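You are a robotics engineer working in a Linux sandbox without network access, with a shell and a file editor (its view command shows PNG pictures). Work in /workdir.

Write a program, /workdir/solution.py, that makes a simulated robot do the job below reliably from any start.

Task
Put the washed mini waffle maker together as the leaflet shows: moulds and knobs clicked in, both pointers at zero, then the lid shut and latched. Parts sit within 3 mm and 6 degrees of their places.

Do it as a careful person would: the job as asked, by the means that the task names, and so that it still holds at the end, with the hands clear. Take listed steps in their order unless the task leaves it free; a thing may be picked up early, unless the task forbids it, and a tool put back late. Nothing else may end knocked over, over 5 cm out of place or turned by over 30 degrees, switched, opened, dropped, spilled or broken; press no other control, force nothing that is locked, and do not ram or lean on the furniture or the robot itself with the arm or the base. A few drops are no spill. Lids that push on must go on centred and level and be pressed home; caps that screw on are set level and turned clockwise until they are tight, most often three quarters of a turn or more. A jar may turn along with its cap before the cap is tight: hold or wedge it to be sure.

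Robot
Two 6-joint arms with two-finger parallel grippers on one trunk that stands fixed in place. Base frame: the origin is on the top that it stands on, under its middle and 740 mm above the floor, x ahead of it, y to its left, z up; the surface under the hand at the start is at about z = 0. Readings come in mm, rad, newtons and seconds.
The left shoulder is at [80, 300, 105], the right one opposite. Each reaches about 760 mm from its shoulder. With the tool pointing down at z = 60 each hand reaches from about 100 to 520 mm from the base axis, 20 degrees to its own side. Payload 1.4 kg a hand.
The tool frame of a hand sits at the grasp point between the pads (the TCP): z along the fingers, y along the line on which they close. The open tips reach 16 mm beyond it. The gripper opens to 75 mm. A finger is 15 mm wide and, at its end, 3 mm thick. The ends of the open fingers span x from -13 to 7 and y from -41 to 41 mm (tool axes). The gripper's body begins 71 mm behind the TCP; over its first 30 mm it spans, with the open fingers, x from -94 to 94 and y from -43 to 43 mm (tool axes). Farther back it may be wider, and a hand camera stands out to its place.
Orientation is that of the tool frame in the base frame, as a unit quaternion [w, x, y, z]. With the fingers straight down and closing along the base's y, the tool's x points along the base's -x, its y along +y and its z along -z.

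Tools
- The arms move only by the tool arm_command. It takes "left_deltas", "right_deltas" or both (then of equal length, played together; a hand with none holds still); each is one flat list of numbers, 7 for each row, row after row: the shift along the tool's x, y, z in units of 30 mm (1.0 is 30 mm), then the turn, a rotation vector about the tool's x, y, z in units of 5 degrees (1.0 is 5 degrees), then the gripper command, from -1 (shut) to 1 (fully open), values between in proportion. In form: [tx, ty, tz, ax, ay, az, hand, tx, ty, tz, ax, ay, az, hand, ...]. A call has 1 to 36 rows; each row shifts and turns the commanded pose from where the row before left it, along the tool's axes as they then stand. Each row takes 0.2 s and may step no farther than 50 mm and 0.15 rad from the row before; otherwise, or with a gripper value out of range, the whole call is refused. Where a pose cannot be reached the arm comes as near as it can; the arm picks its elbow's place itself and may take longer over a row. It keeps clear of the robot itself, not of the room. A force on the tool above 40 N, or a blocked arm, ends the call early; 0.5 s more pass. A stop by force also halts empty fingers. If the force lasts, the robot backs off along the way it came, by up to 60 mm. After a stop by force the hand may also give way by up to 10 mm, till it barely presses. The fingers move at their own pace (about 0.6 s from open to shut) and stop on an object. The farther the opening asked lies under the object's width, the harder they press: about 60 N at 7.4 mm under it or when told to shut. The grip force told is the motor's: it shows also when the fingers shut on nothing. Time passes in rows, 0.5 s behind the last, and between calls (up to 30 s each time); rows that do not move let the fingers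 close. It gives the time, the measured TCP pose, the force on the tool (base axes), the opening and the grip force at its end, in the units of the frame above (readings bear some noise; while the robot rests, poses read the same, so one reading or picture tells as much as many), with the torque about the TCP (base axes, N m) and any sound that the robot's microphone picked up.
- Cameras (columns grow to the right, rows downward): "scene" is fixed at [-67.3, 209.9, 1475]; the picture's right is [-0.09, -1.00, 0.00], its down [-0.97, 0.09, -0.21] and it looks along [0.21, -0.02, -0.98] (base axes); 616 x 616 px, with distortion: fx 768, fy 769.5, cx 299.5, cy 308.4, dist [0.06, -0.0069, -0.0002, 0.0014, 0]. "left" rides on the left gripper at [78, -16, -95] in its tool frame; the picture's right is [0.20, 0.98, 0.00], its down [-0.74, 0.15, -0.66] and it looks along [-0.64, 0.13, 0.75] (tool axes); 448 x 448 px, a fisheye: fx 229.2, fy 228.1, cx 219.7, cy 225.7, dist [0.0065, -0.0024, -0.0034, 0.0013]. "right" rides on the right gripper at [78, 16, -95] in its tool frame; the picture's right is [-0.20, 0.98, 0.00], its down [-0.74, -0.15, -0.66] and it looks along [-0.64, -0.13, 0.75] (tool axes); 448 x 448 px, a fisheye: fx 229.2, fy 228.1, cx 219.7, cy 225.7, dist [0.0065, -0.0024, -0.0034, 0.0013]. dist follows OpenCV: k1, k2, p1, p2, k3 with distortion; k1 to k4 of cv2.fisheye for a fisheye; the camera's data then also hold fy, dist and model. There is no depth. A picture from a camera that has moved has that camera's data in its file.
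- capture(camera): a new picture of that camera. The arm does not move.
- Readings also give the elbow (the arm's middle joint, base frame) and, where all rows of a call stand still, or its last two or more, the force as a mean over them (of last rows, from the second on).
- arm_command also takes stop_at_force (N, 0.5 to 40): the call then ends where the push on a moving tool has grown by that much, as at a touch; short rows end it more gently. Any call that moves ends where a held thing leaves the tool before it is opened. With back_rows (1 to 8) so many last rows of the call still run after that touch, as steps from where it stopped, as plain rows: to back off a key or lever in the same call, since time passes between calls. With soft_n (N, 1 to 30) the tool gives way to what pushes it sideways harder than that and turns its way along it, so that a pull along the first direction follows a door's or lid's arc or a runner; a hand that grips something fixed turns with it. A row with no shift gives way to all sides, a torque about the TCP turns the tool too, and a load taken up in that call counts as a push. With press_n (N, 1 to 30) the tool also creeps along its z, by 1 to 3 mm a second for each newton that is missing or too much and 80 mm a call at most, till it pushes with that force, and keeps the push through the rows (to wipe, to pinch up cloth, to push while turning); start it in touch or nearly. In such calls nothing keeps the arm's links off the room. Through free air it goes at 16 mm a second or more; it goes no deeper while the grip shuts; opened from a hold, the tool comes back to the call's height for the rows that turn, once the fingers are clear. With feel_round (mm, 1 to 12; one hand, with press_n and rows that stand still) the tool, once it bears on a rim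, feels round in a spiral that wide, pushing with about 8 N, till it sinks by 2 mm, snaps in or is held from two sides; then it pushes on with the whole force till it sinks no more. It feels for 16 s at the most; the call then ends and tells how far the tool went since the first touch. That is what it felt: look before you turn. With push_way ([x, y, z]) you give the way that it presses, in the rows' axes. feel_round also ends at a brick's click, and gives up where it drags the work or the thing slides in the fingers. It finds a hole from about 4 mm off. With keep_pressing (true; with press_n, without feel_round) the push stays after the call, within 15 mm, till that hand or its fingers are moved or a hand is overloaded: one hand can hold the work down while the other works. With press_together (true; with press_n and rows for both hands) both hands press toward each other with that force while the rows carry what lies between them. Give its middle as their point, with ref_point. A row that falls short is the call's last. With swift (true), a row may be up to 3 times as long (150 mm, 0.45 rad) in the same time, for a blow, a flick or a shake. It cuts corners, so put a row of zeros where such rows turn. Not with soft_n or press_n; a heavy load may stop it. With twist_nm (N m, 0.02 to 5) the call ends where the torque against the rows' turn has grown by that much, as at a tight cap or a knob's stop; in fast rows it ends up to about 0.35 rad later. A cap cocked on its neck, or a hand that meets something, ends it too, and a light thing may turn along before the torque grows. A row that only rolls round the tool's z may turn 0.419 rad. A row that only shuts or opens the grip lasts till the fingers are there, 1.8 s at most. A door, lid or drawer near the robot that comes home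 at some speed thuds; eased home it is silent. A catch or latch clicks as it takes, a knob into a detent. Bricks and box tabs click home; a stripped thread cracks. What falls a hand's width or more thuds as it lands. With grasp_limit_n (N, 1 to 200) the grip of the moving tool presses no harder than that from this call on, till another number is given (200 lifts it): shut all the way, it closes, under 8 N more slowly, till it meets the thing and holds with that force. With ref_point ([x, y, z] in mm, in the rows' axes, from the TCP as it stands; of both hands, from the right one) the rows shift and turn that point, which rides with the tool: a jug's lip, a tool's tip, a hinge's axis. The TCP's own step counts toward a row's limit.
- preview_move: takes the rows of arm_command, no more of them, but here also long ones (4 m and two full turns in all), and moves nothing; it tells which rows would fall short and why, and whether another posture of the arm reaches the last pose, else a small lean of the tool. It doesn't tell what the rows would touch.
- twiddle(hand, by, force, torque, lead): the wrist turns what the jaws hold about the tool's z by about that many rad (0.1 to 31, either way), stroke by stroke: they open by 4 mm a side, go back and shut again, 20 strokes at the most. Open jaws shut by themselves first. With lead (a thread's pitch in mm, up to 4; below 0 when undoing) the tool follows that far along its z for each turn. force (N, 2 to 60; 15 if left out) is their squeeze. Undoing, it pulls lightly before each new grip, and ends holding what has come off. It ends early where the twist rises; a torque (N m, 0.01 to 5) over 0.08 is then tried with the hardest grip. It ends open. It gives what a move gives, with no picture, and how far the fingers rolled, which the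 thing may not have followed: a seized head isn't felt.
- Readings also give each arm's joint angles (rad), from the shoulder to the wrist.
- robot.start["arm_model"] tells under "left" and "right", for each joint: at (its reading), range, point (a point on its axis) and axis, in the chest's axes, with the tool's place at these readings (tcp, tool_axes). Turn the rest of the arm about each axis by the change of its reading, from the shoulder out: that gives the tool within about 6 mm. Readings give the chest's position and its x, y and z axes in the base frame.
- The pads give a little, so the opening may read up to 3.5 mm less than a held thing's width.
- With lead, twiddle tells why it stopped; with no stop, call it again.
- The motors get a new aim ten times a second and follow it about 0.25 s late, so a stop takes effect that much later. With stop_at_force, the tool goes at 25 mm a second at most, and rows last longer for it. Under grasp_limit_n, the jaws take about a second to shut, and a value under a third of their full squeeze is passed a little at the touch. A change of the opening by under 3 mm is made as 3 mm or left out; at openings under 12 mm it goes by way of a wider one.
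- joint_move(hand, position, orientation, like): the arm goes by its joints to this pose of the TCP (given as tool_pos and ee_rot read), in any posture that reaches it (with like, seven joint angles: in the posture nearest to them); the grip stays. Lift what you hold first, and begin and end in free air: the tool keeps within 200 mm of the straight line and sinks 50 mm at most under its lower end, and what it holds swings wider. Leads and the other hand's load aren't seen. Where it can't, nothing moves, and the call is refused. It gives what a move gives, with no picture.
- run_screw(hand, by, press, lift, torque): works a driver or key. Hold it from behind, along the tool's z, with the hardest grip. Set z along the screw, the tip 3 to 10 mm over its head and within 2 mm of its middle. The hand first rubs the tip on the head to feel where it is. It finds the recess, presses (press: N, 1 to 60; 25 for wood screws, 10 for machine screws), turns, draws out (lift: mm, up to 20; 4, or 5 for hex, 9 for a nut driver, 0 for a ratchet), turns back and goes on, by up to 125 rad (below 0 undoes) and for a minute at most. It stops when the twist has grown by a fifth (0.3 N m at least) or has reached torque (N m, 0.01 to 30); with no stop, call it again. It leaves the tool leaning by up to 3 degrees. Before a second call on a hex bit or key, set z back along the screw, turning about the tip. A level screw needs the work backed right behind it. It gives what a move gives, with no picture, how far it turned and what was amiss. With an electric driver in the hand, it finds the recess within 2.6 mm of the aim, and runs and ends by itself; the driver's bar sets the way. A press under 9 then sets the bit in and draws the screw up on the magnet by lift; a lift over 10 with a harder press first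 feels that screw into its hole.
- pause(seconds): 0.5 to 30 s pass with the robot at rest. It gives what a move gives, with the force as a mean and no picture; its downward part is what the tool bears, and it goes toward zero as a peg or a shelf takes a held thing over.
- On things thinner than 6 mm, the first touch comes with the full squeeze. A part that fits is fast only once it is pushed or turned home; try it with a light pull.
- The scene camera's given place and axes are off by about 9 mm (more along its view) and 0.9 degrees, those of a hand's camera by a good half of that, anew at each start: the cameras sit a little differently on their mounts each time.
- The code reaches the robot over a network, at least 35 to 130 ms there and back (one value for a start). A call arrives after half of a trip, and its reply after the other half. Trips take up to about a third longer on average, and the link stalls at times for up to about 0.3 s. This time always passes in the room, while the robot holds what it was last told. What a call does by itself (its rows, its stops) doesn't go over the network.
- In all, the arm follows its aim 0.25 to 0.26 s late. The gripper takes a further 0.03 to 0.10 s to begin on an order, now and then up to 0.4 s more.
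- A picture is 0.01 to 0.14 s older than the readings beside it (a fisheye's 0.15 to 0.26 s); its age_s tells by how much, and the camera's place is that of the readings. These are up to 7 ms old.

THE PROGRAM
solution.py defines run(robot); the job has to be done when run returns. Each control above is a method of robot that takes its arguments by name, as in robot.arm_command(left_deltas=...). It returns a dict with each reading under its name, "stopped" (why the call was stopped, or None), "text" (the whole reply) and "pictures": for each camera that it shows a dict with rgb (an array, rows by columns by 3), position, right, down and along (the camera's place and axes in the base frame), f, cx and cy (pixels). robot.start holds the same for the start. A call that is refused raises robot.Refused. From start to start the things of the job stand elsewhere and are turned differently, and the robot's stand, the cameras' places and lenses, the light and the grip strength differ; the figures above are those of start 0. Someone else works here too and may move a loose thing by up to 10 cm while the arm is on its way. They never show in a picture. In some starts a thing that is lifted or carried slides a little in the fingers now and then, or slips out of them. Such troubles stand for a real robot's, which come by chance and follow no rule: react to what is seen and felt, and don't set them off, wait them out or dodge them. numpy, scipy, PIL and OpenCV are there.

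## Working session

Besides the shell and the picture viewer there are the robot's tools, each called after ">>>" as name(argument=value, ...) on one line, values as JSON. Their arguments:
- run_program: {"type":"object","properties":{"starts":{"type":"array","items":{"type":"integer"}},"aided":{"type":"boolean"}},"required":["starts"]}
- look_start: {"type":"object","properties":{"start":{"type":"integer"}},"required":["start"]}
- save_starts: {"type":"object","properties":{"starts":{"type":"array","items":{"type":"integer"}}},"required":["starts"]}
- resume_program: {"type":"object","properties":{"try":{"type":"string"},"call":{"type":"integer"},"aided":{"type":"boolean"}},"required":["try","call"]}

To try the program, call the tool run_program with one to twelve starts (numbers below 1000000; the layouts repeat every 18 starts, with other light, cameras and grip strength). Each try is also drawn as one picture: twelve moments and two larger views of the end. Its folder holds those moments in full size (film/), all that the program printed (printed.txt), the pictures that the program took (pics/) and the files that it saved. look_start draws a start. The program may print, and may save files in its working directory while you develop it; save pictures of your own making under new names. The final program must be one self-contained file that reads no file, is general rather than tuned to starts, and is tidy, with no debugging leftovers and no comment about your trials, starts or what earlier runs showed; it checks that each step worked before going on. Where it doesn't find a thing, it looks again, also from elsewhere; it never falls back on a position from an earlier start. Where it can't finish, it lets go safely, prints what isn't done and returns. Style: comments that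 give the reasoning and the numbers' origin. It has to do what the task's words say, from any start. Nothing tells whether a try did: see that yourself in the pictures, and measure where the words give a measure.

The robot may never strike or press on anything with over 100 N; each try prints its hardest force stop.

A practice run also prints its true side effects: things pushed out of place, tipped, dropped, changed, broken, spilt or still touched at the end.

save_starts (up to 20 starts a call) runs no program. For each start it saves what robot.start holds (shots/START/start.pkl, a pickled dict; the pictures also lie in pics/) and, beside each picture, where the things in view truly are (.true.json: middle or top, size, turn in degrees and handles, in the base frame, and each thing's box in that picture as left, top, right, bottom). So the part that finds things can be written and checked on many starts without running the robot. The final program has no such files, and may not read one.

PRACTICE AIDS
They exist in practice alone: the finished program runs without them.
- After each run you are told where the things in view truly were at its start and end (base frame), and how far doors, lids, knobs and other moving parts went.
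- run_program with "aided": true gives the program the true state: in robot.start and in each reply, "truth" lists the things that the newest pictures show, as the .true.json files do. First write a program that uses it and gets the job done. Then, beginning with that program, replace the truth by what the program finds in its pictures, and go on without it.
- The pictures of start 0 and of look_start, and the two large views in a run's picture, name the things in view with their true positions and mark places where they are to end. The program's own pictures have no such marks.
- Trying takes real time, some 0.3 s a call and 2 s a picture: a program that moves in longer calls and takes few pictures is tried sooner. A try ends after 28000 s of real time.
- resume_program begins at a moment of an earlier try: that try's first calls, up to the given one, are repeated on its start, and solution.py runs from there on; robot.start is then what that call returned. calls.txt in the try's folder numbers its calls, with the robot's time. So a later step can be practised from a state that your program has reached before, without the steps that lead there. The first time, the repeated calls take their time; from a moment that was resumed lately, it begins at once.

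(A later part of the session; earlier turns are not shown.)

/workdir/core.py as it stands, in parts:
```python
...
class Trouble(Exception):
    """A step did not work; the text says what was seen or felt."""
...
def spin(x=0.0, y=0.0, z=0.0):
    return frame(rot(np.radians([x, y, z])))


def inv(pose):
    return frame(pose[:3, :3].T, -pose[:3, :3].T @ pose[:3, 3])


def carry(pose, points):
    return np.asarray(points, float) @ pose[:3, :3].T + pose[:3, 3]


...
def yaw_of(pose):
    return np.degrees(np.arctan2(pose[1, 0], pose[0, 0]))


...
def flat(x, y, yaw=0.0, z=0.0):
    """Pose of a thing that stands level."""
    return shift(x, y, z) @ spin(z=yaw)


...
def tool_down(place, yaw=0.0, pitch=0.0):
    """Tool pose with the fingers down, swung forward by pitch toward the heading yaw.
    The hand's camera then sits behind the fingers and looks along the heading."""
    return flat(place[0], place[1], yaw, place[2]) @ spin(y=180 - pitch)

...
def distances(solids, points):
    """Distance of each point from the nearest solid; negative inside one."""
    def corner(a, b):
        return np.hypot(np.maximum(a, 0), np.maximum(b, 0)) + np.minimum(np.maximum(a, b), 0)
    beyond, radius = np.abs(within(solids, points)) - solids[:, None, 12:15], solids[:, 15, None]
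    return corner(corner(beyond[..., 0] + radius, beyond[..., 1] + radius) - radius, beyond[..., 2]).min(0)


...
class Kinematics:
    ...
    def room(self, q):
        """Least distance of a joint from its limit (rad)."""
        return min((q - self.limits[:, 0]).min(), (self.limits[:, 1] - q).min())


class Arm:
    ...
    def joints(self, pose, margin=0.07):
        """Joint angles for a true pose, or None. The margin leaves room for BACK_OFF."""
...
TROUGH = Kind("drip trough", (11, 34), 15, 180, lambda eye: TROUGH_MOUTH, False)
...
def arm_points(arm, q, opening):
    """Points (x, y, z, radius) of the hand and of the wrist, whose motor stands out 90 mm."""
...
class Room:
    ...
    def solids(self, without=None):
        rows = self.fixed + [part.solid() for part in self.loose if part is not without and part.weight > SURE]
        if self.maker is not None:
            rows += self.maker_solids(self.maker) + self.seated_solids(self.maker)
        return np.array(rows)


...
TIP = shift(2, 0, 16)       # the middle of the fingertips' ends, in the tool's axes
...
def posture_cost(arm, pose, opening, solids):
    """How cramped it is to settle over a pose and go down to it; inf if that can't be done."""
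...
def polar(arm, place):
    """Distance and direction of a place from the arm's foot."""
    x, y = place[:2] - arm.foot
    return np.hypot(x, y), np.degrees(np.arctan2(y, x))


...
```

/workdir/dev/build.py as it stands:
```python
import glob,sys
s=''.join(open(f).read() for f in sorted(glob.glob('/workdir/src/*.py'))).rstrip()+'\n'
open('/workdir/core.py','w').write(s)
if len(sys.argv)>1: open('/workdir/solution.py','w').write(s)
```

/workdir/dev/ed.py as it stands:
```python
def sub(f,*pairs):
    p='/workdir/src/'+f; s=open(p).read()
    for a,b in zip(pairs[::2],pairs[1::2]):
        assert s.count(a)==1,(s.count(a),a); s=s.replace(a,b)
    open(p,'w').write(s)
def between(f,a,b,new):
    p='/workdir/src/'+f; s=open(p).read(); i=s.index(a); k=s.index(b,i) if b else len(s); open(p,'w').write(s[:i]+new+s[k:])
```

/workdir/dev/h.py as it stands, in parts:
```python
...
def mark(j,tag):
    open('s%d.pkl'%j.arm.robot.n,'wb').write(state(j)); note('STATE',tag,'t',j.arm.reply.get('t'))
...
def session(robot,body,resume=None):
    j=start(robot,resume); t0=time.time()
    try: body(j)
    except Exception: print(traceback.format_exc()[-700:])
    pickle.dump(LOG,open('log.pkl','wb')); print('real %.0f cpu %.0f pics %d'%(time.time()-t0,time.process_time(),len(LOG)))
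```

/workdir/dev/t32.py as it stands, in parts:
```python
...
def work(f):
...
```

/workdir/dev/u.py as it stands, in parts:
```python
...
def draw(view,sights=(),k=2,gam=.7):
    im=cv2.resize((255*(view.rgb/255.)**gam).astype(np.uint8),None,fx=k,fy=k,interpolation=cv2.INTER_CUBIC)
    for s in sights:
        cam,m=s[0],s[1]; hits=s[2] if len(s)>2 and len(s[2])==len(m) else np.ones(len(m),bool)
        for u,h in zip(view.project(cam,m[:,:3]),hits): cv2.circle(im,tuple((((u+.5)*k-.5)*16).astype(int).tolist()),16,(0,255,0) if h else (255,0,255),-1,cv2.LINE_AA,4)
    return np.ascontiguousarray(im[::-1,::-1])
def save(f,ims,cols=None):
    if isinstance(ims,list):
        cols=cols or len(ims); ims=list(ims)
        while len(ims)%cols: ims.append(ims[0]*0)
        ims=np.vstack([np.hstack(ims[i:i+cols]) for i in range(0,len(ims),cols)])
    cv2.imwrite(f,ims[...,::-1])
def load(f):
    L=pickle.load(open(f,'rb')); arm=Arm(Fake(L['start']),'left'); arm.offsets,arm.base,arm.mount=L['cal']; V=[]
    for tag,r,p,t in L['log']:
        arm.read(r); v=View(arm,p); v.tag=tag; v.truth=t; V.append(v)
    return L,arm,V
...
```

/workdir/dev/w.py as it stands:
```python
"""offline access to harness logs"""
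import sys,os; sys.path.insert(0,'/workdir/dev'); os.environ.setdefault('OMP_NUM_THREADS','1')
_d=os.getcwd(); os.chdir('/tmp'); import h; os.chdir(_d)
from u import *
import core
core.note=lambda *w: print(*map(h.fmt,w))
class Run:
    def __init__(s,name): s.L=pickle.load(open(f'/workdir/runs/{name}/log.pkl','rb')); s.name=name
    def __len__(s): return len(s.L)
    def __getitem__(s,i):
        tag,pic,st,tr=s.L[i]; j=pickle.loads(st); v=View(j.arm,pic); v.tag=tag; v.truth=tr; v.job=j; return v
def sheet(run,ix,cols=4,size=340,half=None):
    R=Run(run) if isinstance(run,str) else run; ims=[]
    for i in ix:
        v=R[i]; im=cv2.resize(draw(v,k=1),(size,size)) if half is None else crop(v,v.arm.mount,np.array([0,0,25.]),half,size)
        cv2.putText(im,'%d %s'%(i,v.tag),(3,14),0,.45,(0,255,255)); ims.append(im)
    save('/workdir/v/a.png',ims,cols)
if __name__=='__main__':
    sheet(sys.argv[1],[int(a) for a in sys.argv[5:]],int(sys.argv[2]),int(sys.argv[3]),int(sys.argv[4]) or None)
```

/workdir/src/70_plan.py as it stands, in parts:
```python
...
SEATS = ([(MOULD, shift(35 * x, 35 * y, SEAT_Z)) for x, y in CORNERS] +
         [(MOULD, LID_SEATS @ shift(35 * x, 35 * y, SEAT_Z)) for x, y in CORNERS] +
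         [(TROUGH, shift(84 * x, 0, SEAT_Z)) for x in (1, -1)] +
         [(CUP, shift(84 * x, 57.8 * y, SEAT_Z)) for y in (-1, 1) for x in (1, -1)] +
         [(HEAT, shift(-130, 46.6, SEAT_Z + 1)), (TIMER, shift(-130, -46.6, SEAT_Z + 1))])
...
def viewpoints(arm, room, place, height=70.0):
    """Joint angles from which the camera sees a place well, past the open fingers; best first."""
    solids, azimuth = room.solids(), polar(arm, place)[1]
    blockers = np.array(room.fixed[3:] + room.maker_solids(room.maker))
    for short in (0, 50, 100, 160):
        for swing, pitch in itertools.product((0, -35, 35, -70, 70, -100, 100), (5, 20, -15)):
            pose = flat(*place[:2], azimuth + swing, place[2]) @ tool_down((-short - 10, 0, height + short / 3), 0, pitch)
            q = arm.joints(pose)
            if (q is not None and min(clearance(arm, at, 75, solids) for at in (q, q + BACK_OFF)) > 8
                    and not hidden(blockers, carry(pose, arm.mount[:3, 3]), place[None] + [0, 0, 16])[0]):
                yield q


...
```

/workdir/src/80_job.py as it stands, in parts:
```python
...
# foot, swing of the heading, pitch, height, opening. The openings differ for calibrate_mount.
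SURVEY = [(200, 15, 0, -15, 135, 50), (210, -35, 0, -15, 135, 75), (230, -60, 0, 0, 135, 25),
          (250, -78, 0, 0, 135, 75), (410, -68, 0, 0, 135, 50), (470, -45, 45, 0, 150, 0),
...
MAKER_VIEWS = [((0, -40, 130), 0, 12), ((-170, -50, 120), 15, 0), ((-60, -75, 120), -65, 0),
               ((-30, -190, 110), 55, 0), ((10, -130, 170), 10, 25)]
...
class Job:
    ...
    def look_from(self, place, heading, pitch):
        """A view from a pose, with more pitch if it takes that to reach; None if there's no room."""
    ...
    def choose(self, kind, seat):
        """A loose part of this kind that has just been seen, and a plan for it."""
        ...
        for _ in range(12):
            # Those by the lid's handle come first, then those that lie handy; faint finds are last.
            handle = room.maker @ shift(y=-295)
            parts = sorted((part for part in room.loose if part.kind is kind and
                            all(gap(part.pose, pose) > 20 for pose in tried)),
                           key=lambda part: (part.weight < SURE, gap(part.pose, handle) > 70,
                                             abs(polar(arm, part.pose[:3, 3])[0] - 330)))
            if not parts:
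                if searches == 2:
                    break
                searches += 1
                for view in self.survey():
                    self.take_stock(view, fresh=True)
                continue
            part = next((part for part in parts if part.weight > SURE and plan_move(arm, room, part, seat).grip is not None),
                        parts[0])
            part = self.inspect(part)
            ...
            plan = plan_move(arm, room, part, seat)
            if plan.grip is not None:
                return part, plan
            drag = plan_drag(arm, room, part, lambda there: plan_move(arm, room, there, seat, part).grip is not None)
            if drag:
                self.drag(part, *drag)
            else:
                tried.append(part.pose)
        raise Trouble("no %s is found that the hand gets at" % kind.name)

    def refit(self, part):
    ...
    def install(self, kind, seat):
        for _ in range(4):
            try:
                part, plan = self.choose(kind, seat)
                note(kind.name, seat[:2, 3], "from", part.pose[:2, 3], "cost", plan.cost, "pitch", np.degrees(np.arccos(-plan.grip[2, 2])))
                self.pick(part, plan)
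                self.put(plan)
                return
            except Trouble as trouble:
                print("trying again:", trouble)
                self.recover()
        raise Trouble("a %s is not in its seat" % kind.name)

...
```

```bash
cd /workdir; cut -c1-150 runs/027_start27/notes.txt | head -60; cat > dev/t34.py <<'E'
from w import *
R=Run('027_start27'); v=R[len(R)-1]; j=v.job; arm,room=j.arm,j.room
print([R.L[i][0][:7] for i in range(8,24)])
part=max([p for p in room.loose if p.kind is TROUGH],key=lambda p:p.weight)
print([(p.kind.name[:4],*p.pose[:2,3].round().tolist(),round(float(p.weight),1)) for p in room.loose],arm.foot)
others=room.solids(without=part); az=polar(arm,part.pose[:3,3])[1]
for lean in range(-42,1,6):
    out=[]
    for roll in (0,45,-45,75,-75,105,-105):
        pose=tool_down(carry(part.pose,(0,0,6)),az,lean)@spin(z=roll)@inv(TIP); q=arm.joints(pose,.1)
        if q is None: out.append('   -   '); continue
        P=arm_points(arm,q,0); d=distances(others,P[:,:3])-P[:,3]; out.append('%4.0f@%3d %3.0f'%(d.min(),d.argmin(),posture_cost(arm,pose,0,others)))
    print(lean,*out)
E
python dev/t34.py
```

```text
208 p0 drag mould [577.3 115.7] [-60.   -0.4   0. ]
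212 p1   refit 0.74 50 [-1.7  0.6  1.9 -0.  -0.  -0.5]
215 p1   left 60.00 14.39 [-8.1  4.2  0.2]
216 p1   left 24.79 13.93 [ 8.7 -2.6  4.3]
217 p1   left -0.80 13.53 [ 7.3 -3.   3.8]
224 p2 mould [ -34.5 -218.3] from [525.9 120.7] cost 10.13 pitch 10.00
226 p3   refit 0.88 52 [-1.8  2.   0.   0.  -0.1  0.3]
230 p3   gripped 52.80 [-0.1 -0.9  2.6 -0.   0.2 -0.1]
233 p4   held 0.70 30 [ 0.1 -0.7 -0.1  0.  -0.4 -0.3]
233 p4   maker 0.78 266 [-0.9 -0.5  1.3  0.1 -0.1  0.5] [0.3 0.4 0.2]
235 p5   held 0.58 25 [ 0.1  0.  -0.1  0.1 -0.  -0.1]
235 p5   maker 0.72 258 [-0.8 -0.4  1.2  0.1 -0.1  0.1] [0.3 0.2 0.2]
236 p5   down [ 1.2  0.3  0.6  0.3 -0.2 -0.2]
237 p5   press 12 [ 1.3  0.1 -0.9  0.3 -0.2 -0.2] 0
238 p5   press 20 [ 1.   0.1 -2.7  0.2 -0.5 -0.2] 1
244 p5 STATE mould t 511.40
246 p6 drip trough [84.  0.] from [167.7 445.6] cost 13.47 pitch 5.00
248 p7   refit 0.97 35 [-2.7 -2.  -0.8 -0.  -0.1 -0.7]
251 p7   gripped 67.50 [-1.1  0.6  1.  -0.2  0.4  0.3]
254 p8   held 0.97 28 [-0.8  0.  -1.  -0.3  1.1  0.4]
254 p8   maker 0.86 156 [ 1.2  0.9  1.8  0.  -0.3 -0.1] [0.2 0.1 0.2]
256 p9   held 0.86 25 [ 0.1  0.  -0.2 -0.3  0.3 -0.1]
256 p9   maker 0.88 150 [-0.6  0.4  1.6  0.2 -0.2  0.1] [0.2 0.1 0.2]
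262 p9   down [ 0.  -1.1  0.7  0.1  0.3 -0.2]
263 p9   press 6 [ 0.6 -0.6 -1.3  0.1  0.1 -0.2] 0
267 p9 STATE drip trough t 562.40
['line_up', 'line_up', 'look_fr', 'look_fr', 'look_fr', 'look_fr', 'look_fr', 'look_fr', 'look_fr', 'look_fr', 'look_fr', 'look_fr', 'look_fr', 'look_fr', 'look_fr', 'look_fr']
[('corn', 57.0, -257.0, 0.3), ('corn', 535.0, 61.0, 0.0), ('corn', 185.0, 134.0, 0.0), ('corn', 418.0, 209.0, 0.0), ('corn', 385.0, 193.0, 0.2), ('corn', 359.0, 215.0, 0.5), ('drip', 151.0, 306.0, 0.3), ('heat', 177.0, 203.0, 15.8), ('drip', 533.0, 198.0, 0.1), ('time', 229.0, 158.0, 1.6), ('corn', 206.0, 329.0, 29.9), ('corn', 232.0, 243.0, 24.5), ('corn', 333.0, 139.0, 10.2), ('corn', 492.0, 184.0, 28.2)] [ 60.2 300.1]
-42  -17@143 inf  -13@113 inf  -12@142 inf   -7@143 inf   -6@144 inf    2@  5  16    2@ 59  16
-36  -13@109 inf  -14@113 inf   -6@109 inf    3@  1  13    3@ 55  13    3@  5  14    3@ 59  14
-30  -18@135 inf   -2@113 inf   -1@109 inf    3@  1 inf    3@ 55 inf    3@  5 inf    3@ 59 inf
-24  -32@135 inf   -8@135 inf    3@ 55  15    3@  1 inf    3@ 55 inf    2@120 inf    2@124 inf
-18  -37@135 inf  -19@135 inf    3@ 55 inf   -3@126 inf   -3@130 inf   -7@120 inf   -7@124 inf
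-12  -42@135 inf  -29@135 inf    0@130 inf  -12@126 inf  -12@130 inf  -16@120 inf  -16@124 inf
-6  -49@135 inf  -37@135 inf   -8@130 inf  -21@126 inf  -21@130 inf  -25@120 inf  -25@124 inf
0  -57@135 inf  -43@135 inf  -16@131 inf  -30@127 inf  -30@131 inf  -33@121 inf  -33@125 inf
```

```bash
cd /workdir
python - <<'E'
import sys; sys.path.insert(0,'dev')
from ed import *
sub('70_plan.py',"""    solids, azimuth = room.solids(), polar(arm, place)[1]
""","""    solids, (radius, azimuth) = room.solids(), polar(arm, place)
    aim = carry(flat(*arm.foot, azimuth), (max(radius, 165), 0, 0))     # the hand can't come nearer to its foot
""","flat(*place[:2], azimuth + swing, place[2])","flat(*aim[:2], azimuth + swing, place[2])")
sub('80_job.py',"SURVEY = [(200, 15, 0, -15, 135, 50), (210,","SURVEY = [(210, 20, 0, -15, 135, 50), (175, -10, 80, 0, 125, 75), (210,",
"""            try:
                part, plan = self.choose(kind, seat)
""","""            try:
                part, plan = self.choose(kind, seat)
                if part is None:
                    break
""",
"""        raise Trouble("no %s is found that the hand gets at" % kind.name)
""","""        return None, None
""","                if searches == 2:","                if searches == 1:")
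E
python dev/build.py
cat > solution.py <<'E'
import sys; sys.path.insert(0,'/workdir/dev')
from h import *
def body(j):
    for k,s in SEATS[len(j.room.seated):]:
        j.install(k,s); mark(j,k.name)
    for place,heading,pitch in MAKER_VIEWS: j.look_from(carry(j.room.maker,place),yaw_of(j.room.maker)+heading,pitch)
    mark(j,'all')
def run(robot): session(robot,body,('027_start27',267))
E
tail -3 runs/027_start27/calls.txt; head -3 runs/027_start27/calls.txt; sed -n 265,269p runs/027_start27/calls.txt
```

```text
423 1003.4 s capture
424 1005.5 s arm_command
425 1006.3 s joint_move
1 0.8 s joint_move
2 4.2 s arm_command
3 4.2 s capture
265 560.6 s arm_command
266 561.6 s arm_command
267 562.4 s joint_move
268 568.0 s arm_command
269 568.1 s capture
```

>>> resume_program(try="027_start27", call=267, aided=true)

```text
start 27: the program ran to its end; ended at 650 s after 28 calls; force stops 0; side effects: none; picture: runs/028_start27/film.png
truly, at the start (base frame, mm): mini waffle maker middle [373.0, 486.0, 28.0], turned -92.0 degrees; drip trough middle [174.0, 448.0, 8.0], turned -115.0 degrees; drip trough middle [158.0, 309.0, 8.0], turned -94.0 degrees; corner cup middle [212.0, 331.0, 8.0], turned -88.0 degrees; corner cup middle [238.0, 246.0, 8.0], turned -127.0 degrees; corner cup middle [339.0, 144.0, 8.0], turned -96.0 degrees; corner cup middle [498.0, 189.0, 8.0], turned -93.0 degrees; mini mould middle [150.0, 134.0, 7.0], turned -62.0 degrees; mini mould middle [161.0, 19.0, 7.0], turned -66.0 degrees; mini mould middle [276.0, 79.0, 7.0], turned -96.0 degrees; mini mould middle [288.0, 5.0, 7.0], turned -93.0 degrees; mini mould middle [407.0, 139.0, 7.0], turned -116.0 degrees; mini mould middle [399.0, 45.0, 7.0], turned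 -113.0 degrees; mini mould middle [582.0, 121.0, 7.0], turned -104.0 degrees; mini mould middle [569.0, 28.0, 7.0], turned -120.0 degrees; heat knob middle [183.0, 206.0, 9.0], turned -118.0 degrees
truly, at the end (base frame, mm): mini waffle maker middle [373.0, 486.0, 28.0], turned -92.0 degrees; drip trough middle [481.0, 490.0, 44.0], turned -92.0 degrees; drip trough middle [158.0, 309.0, 8.0], turned -94.0 degrees; corner cup middle [212.0, 331.0, 8.0], turned -88.0 degrees; corner cup middle [238.0, 246.0, 8.0], turned -127.0 degrees; corner cup middle [339.0, 144.0, 8.0], turned -96.0 degrees; corner cup middle [498.0, 189.0, 8.0], turned -93.0 degrees; mini mould middle [423.0, 273.0, 43.0], turned -92.0 degrees; mini mould middle [431.0, 457.0, 43.0], turned -2.0 degrees; mini mould middle [434.0, 527.0, 43.0], turned -92.0 degrees; mini mould middle [364.0, 530.0, 43.0], turned -2.0 degrees; mini mould middle [426.0, 343.0, 43.0], turned -93.0 degrees; mini mould middle [361.0, 460.0, 43.0], turned -92.0 degrees; mini mould middle [524.0, 129.0, 7.0], turned -100.0 degrees; mini mould middle [356.0, 346.0, 43.0], turned -92.0 degrees; heat knob middle [183.0, 206.0, 9.0], turned -118.0 degrees
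Traceback (most recent call last):
  File "/workdir/dev/h.py", line 43, in session
    try: body(j)
         ~~~~^^^
  File "solution.py", line 5, in body
    j.install(k,s); mark(j,k.name)
    ~~~~~~~~~^^^^^
  File "/workdir/core.py", line 1405, in install
    raise Trouble("a %s is not in its seat" % kind.name)
core.Trouble: a drip trough is not in its seat

real 79 cpu 20 pics 14
```

```bash
cd /workdir; cat runs/028_start27/notes.txt; python dev/w.py 028_start27 4 400 0 0 1 2 3
```

```text
(no output)
```

View /workdir/v/a.png

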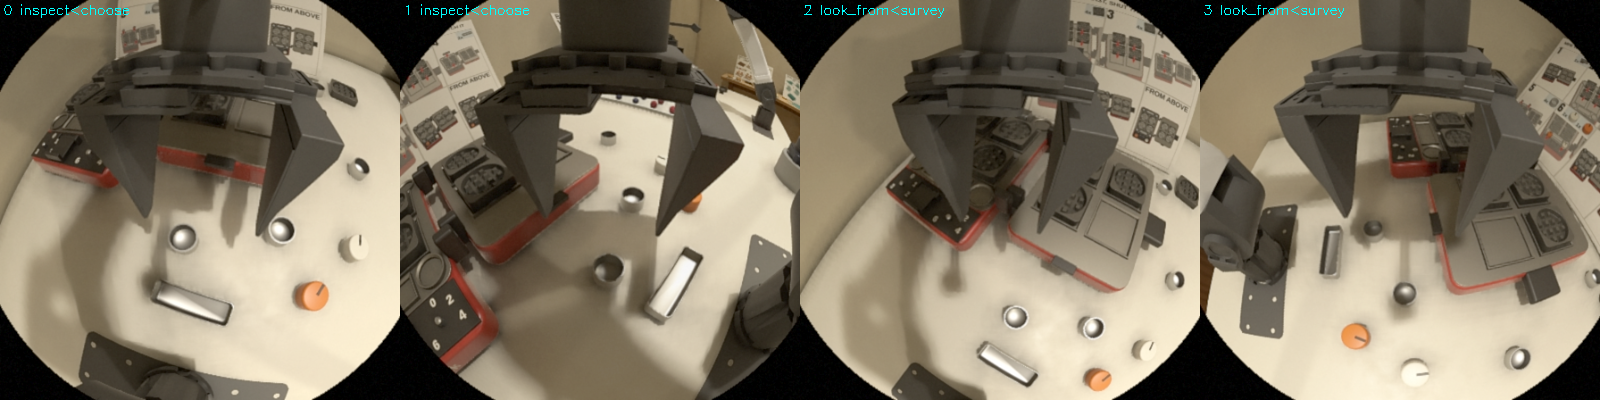

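```bash
cd /workdir; cat runs/021_start29/solution.py; cat runs/021_start29/printed.txt | cut -c1-170 | head -50; echo ------; cat runs/023_start29/solution.py; cut -c1-150 runs/023_start29/printed.txt | head -30; cat runs/024_start29/printed.txt
```

```text
import sys; sys.path.insert(0,'/workdir/dev')
from x import *
def run(robot):
    x=X(robot,'/workdir/runs/020_start29/s3.pkl'); arm=x.arm
    for p,y,pit in [((-135,0,125),0,10),((-150,0,75),0,20),((-165,20,70),60,20),((-160,20,70),85,25),((-150,-20,75),-50,10),((-60,0,135),0,10),((-60,0,135),70,10)]:
        if x.go(carry(x.W,p),yaw_of(x.W)+y,pit,75,h=130): x.look('latch')
    x.go(carry(x.W,(-150,0,110)),0,10,h=130); x.dump('s4.pkl')
    x.end()
------
import sys; sys.path.insert(0,'/workdir/dev')
from x import *
def G(t,d=0,p=38): 
    c=carry(shift(-114.5,0,45.5)@spin(y=t),(-30,0,4+d)); return tool_down(c,0,p)@shift(-2,0,-10)
def run(robot):
    x=X(robot,'/workdir/runs/021_start29/s4.pkl'); arm=x.arm; L=pickle.load(open('/workdir/dev/latchW.pkl','rb'))
    arm.opening=42; q=arm.joints(L@G(0),0); arm.settle(arm.above(q,28),1,height=120); arm.descend(q); x.look('at')
    r=arm.grip(0,6,grasp_limit_n=20); print(arm.width,extra(r))
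    a=0; d=10
    for i in range(30):
        r=arm.play([arm.joints(L@G(a+4,d),0)]*2); c=carry(inv(L)@arm.pose,(2,0,10))-[-114.5,0,45.5]
        b=np.degrees(np.arctan2(c[2],-c[0]))-7.6
        print(d,'y %.1f r %.1f a %.1f'%(c[1],np.hypot(c[0],c[2])-30.2,b),arm.force,arm.width,extra(r))
        if i%3==0: x.look('lift')
        d+=5 if b-a<3 else 0 if b-a<10 else -4; a=b
        if r['stopped'] or a>95 or d>70: break
    x.look('end')
    arm.play([arm.joints(L@G(a,0),0)]*2)
    r=arm.grip(45,4); print(arm.force,extra(r)); x.look('open')
    arm.send([np.r_[0,0,-10,0,0,0]]*5); arm.sync()
    x.go(carry(L,(-150,0,110)),yaw_of(L),15,75,h=110); x.look('front'); print([t for t in x.truth if 'maker' in t['name']]); x.dump('s5.pkl')
    x.go(carry(L,(-170,20,80)),yaw_of(L)+70,20,75,h=110); x.look('side')
    x.end()
30.0 
10 y 1.2 r -0.6 a 0.1 [ 2.1  0.  -4.9] 30.0 
15 y 1.2 r 0.2 a 6.8 [ 1.9  0.5 -7.8] 30.0 
15 y 1.0 r -0.1 a 11.7 [ 0.6  0.3 -7.2] 30.0 
15 y 0.9 r 0.1 a 15.3 [-0.8 -0.4 -8.5] 30.0 
15 y 0.4 r 0.2 a 16.9 [-0.7  0.6 -6.5] 30.0 
20 y 0.8 r 0.8 a 27.1 [-0.2  1.1 -7.9] 30.0 
16 y 0.8 r 0.8 a 28.9 [-3.1 -1.  -6.7] 30.0 
21 y 0.6 r 1.3 a 39.3 [-2.6 -2.1 -7.6] 30.0 
17 y 0.5 r 1.0 a 40.5 [-4.3 -1.  -5. ] 30.0 
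22 y 0.7 r 1.4 a 49.7 [-4.9 -2.5 -6.1] 30.0 
22 y 0.2 r 1.7 a 57.3 [-5.9 -2.3 -3.8] 30.0 
22 y 0.5 r 1.9 a 63.5 [-7.3 -0.7 -1.2] 30.0 
22 y 0.4 r 2.1 a 70.5 [-6.9 -1.1 -0.1] 30.0 
22 y 0.4 r 2.2 a 81.6 [-7.9 -1.1  1.1] 30.0 
18 y 0.5 r 2.0 a 82.2 [-11.   -0.4   4. ] 30.0 
23 y 0.5 r 1.8 a 82.2 [-15.4  -0.9   5. ] 30.0 
28 y 0.5 r 1.7 a 81.4 [-17.2  -0.3   7.8] 30.0 
33 y 0.5 r 1.6 a 80.7 [-18.   -0.4   8.5] 30.0 
38 y 0.3 r 1.5 a 79.6 [-20.2   0.5   9.3] 30.0 
43 y 0.3 r 1.4 a 78.9 [-21.5  -0.7   7.9] 30.0 
48 y 0.5 r 1.1 a 78.1 [-21.6   0.8   9.1] 30.0 
53 y 0.5 r 1.0 a 77.3 [-22.6   1.   10.5] 30.0 
58 y 0.6 r 0.9 a 76.7 [-23.4   0.2   9. ] 30.3 
63 y -1.0 r 0.3 a 83.2 [-19.8  -0.6   8.8] 30.3 
63 y -0.9 r -0.1 a 83.6 [-24.1   1.3  13.4] 30.3 
68 y -0.9 r -0.3 a 83.5 [-27.1   0.9  14.8] 30.0 
[3.3 3.4 1.6] 
[{'name': 'mini waffle maker', 'centre': [386.0, 477.0, 28.0], 'size': [177.0, 256.0, 55.0], 'yaw': -92.0, 'tilt': 0, 'foot_top_z': [0.0, 56.0]}]
-135 [-138.3   -2.5   67.2] [-1.8 -0.7 -0.6] 
-129 [-132.1   -5.1   68.1] [-2.8  0.  -0.5] 
-123 [-126.9   -5.1   67.3] [-3.  -1.7  1.9] 
-117 [-126.3   -6.1   63.3] [-4.3 -1.3  1. ] 
-111 [-125.3   -7.3   58.6] [-6.1 -1.1 -0.3] 
-105 [-124.8   -8.8   54.8] [-6.2 -1.5 -1. ] 
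-99 [-124.    -9.2   51.4] [-8.8 -1.2 -0.3] 
-93 [-123.3   -8.7   49.6] [-12.5  -2.3   1.9] 
-87 [-122.8   -8.7   46.1] [-13.4  -2.1   0.7] 
-81 [-122.2  -10.5   41.7] [-14.5  -1.7   1.9] 
```

```bash
cd /workdir; cat runs/020_start29/solution.py; cut -c1-150 runs/020_start29/printed.txt | head -40; cat > dev/t35.py <<'E'
from u import *
L,arm,V=load('runs/024_start29/log.pkl'); L2,arm2,V2=load('runs/021_start29/log.pkl')
save('v/a.png',[draw(v,k=1) for v in (V2[1],V2[3],V2[5],V[0],V[2],V[3])],3)
E
python dev/t35.py
```

```text
import sys; sys.path.insert(0,'/workdir/dev')
from x import *
from scipy.ndimage import maximum_filter1d
def H(t): return shift(0,-91.7,50)@spin(x=-t)@shift(0,91.7,-50)
def G(t,p,d): return H(t)@shift(0,-283,25)@spin(z=-d)@tool_down((0,0,0),90,p+t)@shift(3,0,-2)
def run(robot):
    x=X(robot,'/workdir/runs/016_start29/s2.pkl'); arm=x.arm
    x.go(carry(x.W,(0,-277,90)),yaw_of(x.W)+90,10,75); L=x.maker(); L=flat(*L[:2,3],yaw_of(L))
    T=np.arange(0,176,2.5); Ps=np.interp(T,[0,120,165],[0,12,45])
    D=np.array([next(d for d in np.arange(0,40,2.) if arm.joints(L@G(t,p,d),.03) is not None) for t,p in zip(T,Ps)])
    D=gaussian_filter1d(maximum_filter1d(D,7),3); print(D[::4])
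    Q=np.array([arm.joints(L@G(t,p,d),0) for t,p,d in zip(T,Ps,D)])
    arm.opening=60; q=Q[0]; arm.settle(arm.above(q,28),1); arm.descend(q); x.look('at')
    r=arm.grip(0,6,grasp_limit_n=45); print(arm.width,extra(r))
    V=np.gradient(Q,axis=0); C=Q+DEAD_BAND*np.tanh(V/0.004)
    for i in range(1,len(T),7):
        r=arm.play(list(C[i:i+7])); c=carry(inv(L)@arm.pose,(-3,0,2))-[0,-91.7,50]
        print(T[min(i+6,len(T)-1)],'x %.1f r %.1f a %.1f'%(c[0],np.hypot(*c[1:])-192.9,np.degrees(np.arctan2(c[2],-c[1]))+7.4),arm.force,arm.width,extra(r)); x.look('lift')
        print('    ',[(t['name'][:9],t['centre'],t.get('yaw'),t.get('tilt')) for t in x.truth if t['centre'][2]>20 and 'knob' not in t['name']])
        if r['stopped']: break
    r=arm.grip(60,6); print(arm.force,extra(r)); x.look('open')
    arm.send([np.r_[0,0,-10,0,0,0]]*5); arm.sync()
    x.go(carry(L,(-120,0,140)),yaw_of(L),15,75,h=140); x.look('front'); print([t for t in x.truth if 'maker' in t['name']]); x.dump('s3.pkl')
    x.end()
[ 0.   0.   0.4  2.7  7.1 11.2 14.1 16.  17.4 17.9 18.  18.  17.9 16.8 11.9  4.2  0.5  0. ]
42.2 
17.5 x 1.6 r -0.2 a 13.5 [-1.5  0.1 -9.5] 41.8 
     [('mini waff', [388.0, 476.0, 28.0], -92.0, 0)]
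35.0 x 1.5 r 0.7 a 30.0 [ 2.8 -3.3 -6.4] 41.8 
     [('mini waff', [388.0, 476.0, 28.0], -92.0, 0)]
52.5 x -10.6 r 5.0 a 45.5 [ 1.8 -6.3 -5.7] 42.5 
     [('mini waff', [386.0, 472.0, 28.0], -95.0, 0)]
70.0 x -17.4 r 6.4 a 58.9 [ 4.1 -8.8 -3.5] 43.7 
     [('mini waff', [384.0, 470.0, 29.0], -96.0, 1), ('waffle ma', [391.0, 311.0, 115.0], None, None)]
87.5 x -18.2 r 5.2 a 72.6 [  0.1 -10.1   0. ] 45.1 
     [('mini waff', [384.0, 470.0, 30.0], -96.0, 1), ('waffle ma', [391.0, 329.0, 133.0], None, None)]
105.0 x -11.3 r 1.5 a 89.4 [ -8.  -13.1   2. ] 49.2 
     [('mini waff', [385.0, 470.0, 28.0], -96.0, 0)]
122.5 x -8.8 r 3.9 a 106.2 [ 0.1 -5.5 17.8] 49.6 
     [('mini waff', [383.0, 475.0, 28.0], -94.0, 0)]
140.0 x -5.6 r 5.8 a 139.9 [0.  1.5 5.7] 45.1 
     [('mini waff', [382.0, 478.0, 28.0], -92.0, 0), ('waffle ma', [405.0, 442.0, 135.0], None, None)]
157.5 x -4.1 r 10.4 a 158.3 [8.3 4.7 3.9] 42.2 
     [('mini waff', [382.0, 478.0, 28.0], -92.0, 0), ('waffle ma', [406.0, 466.0, 116.0], None, None)]
175.0 x -3.4 r 14.0 a 168.4 [ 7.6  5.2 19. ] 41.8 
     [('mini waff', [382.0, 478.0, 28.0], -92.0, 0), ('waffle ma', [406.0, 476.0, 103.0], None, None)]
[-0.3  2.2  9. ] heard: thud
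[{'name': 'mini waffle maker', 'centre': [382.0, 478.0, 28.0], 'size': [177.0, 256.0, 55.0], 'yaw': -92.0, 'tilt': 0, 'foot_top_z': [0.0, 56.0]}]
```

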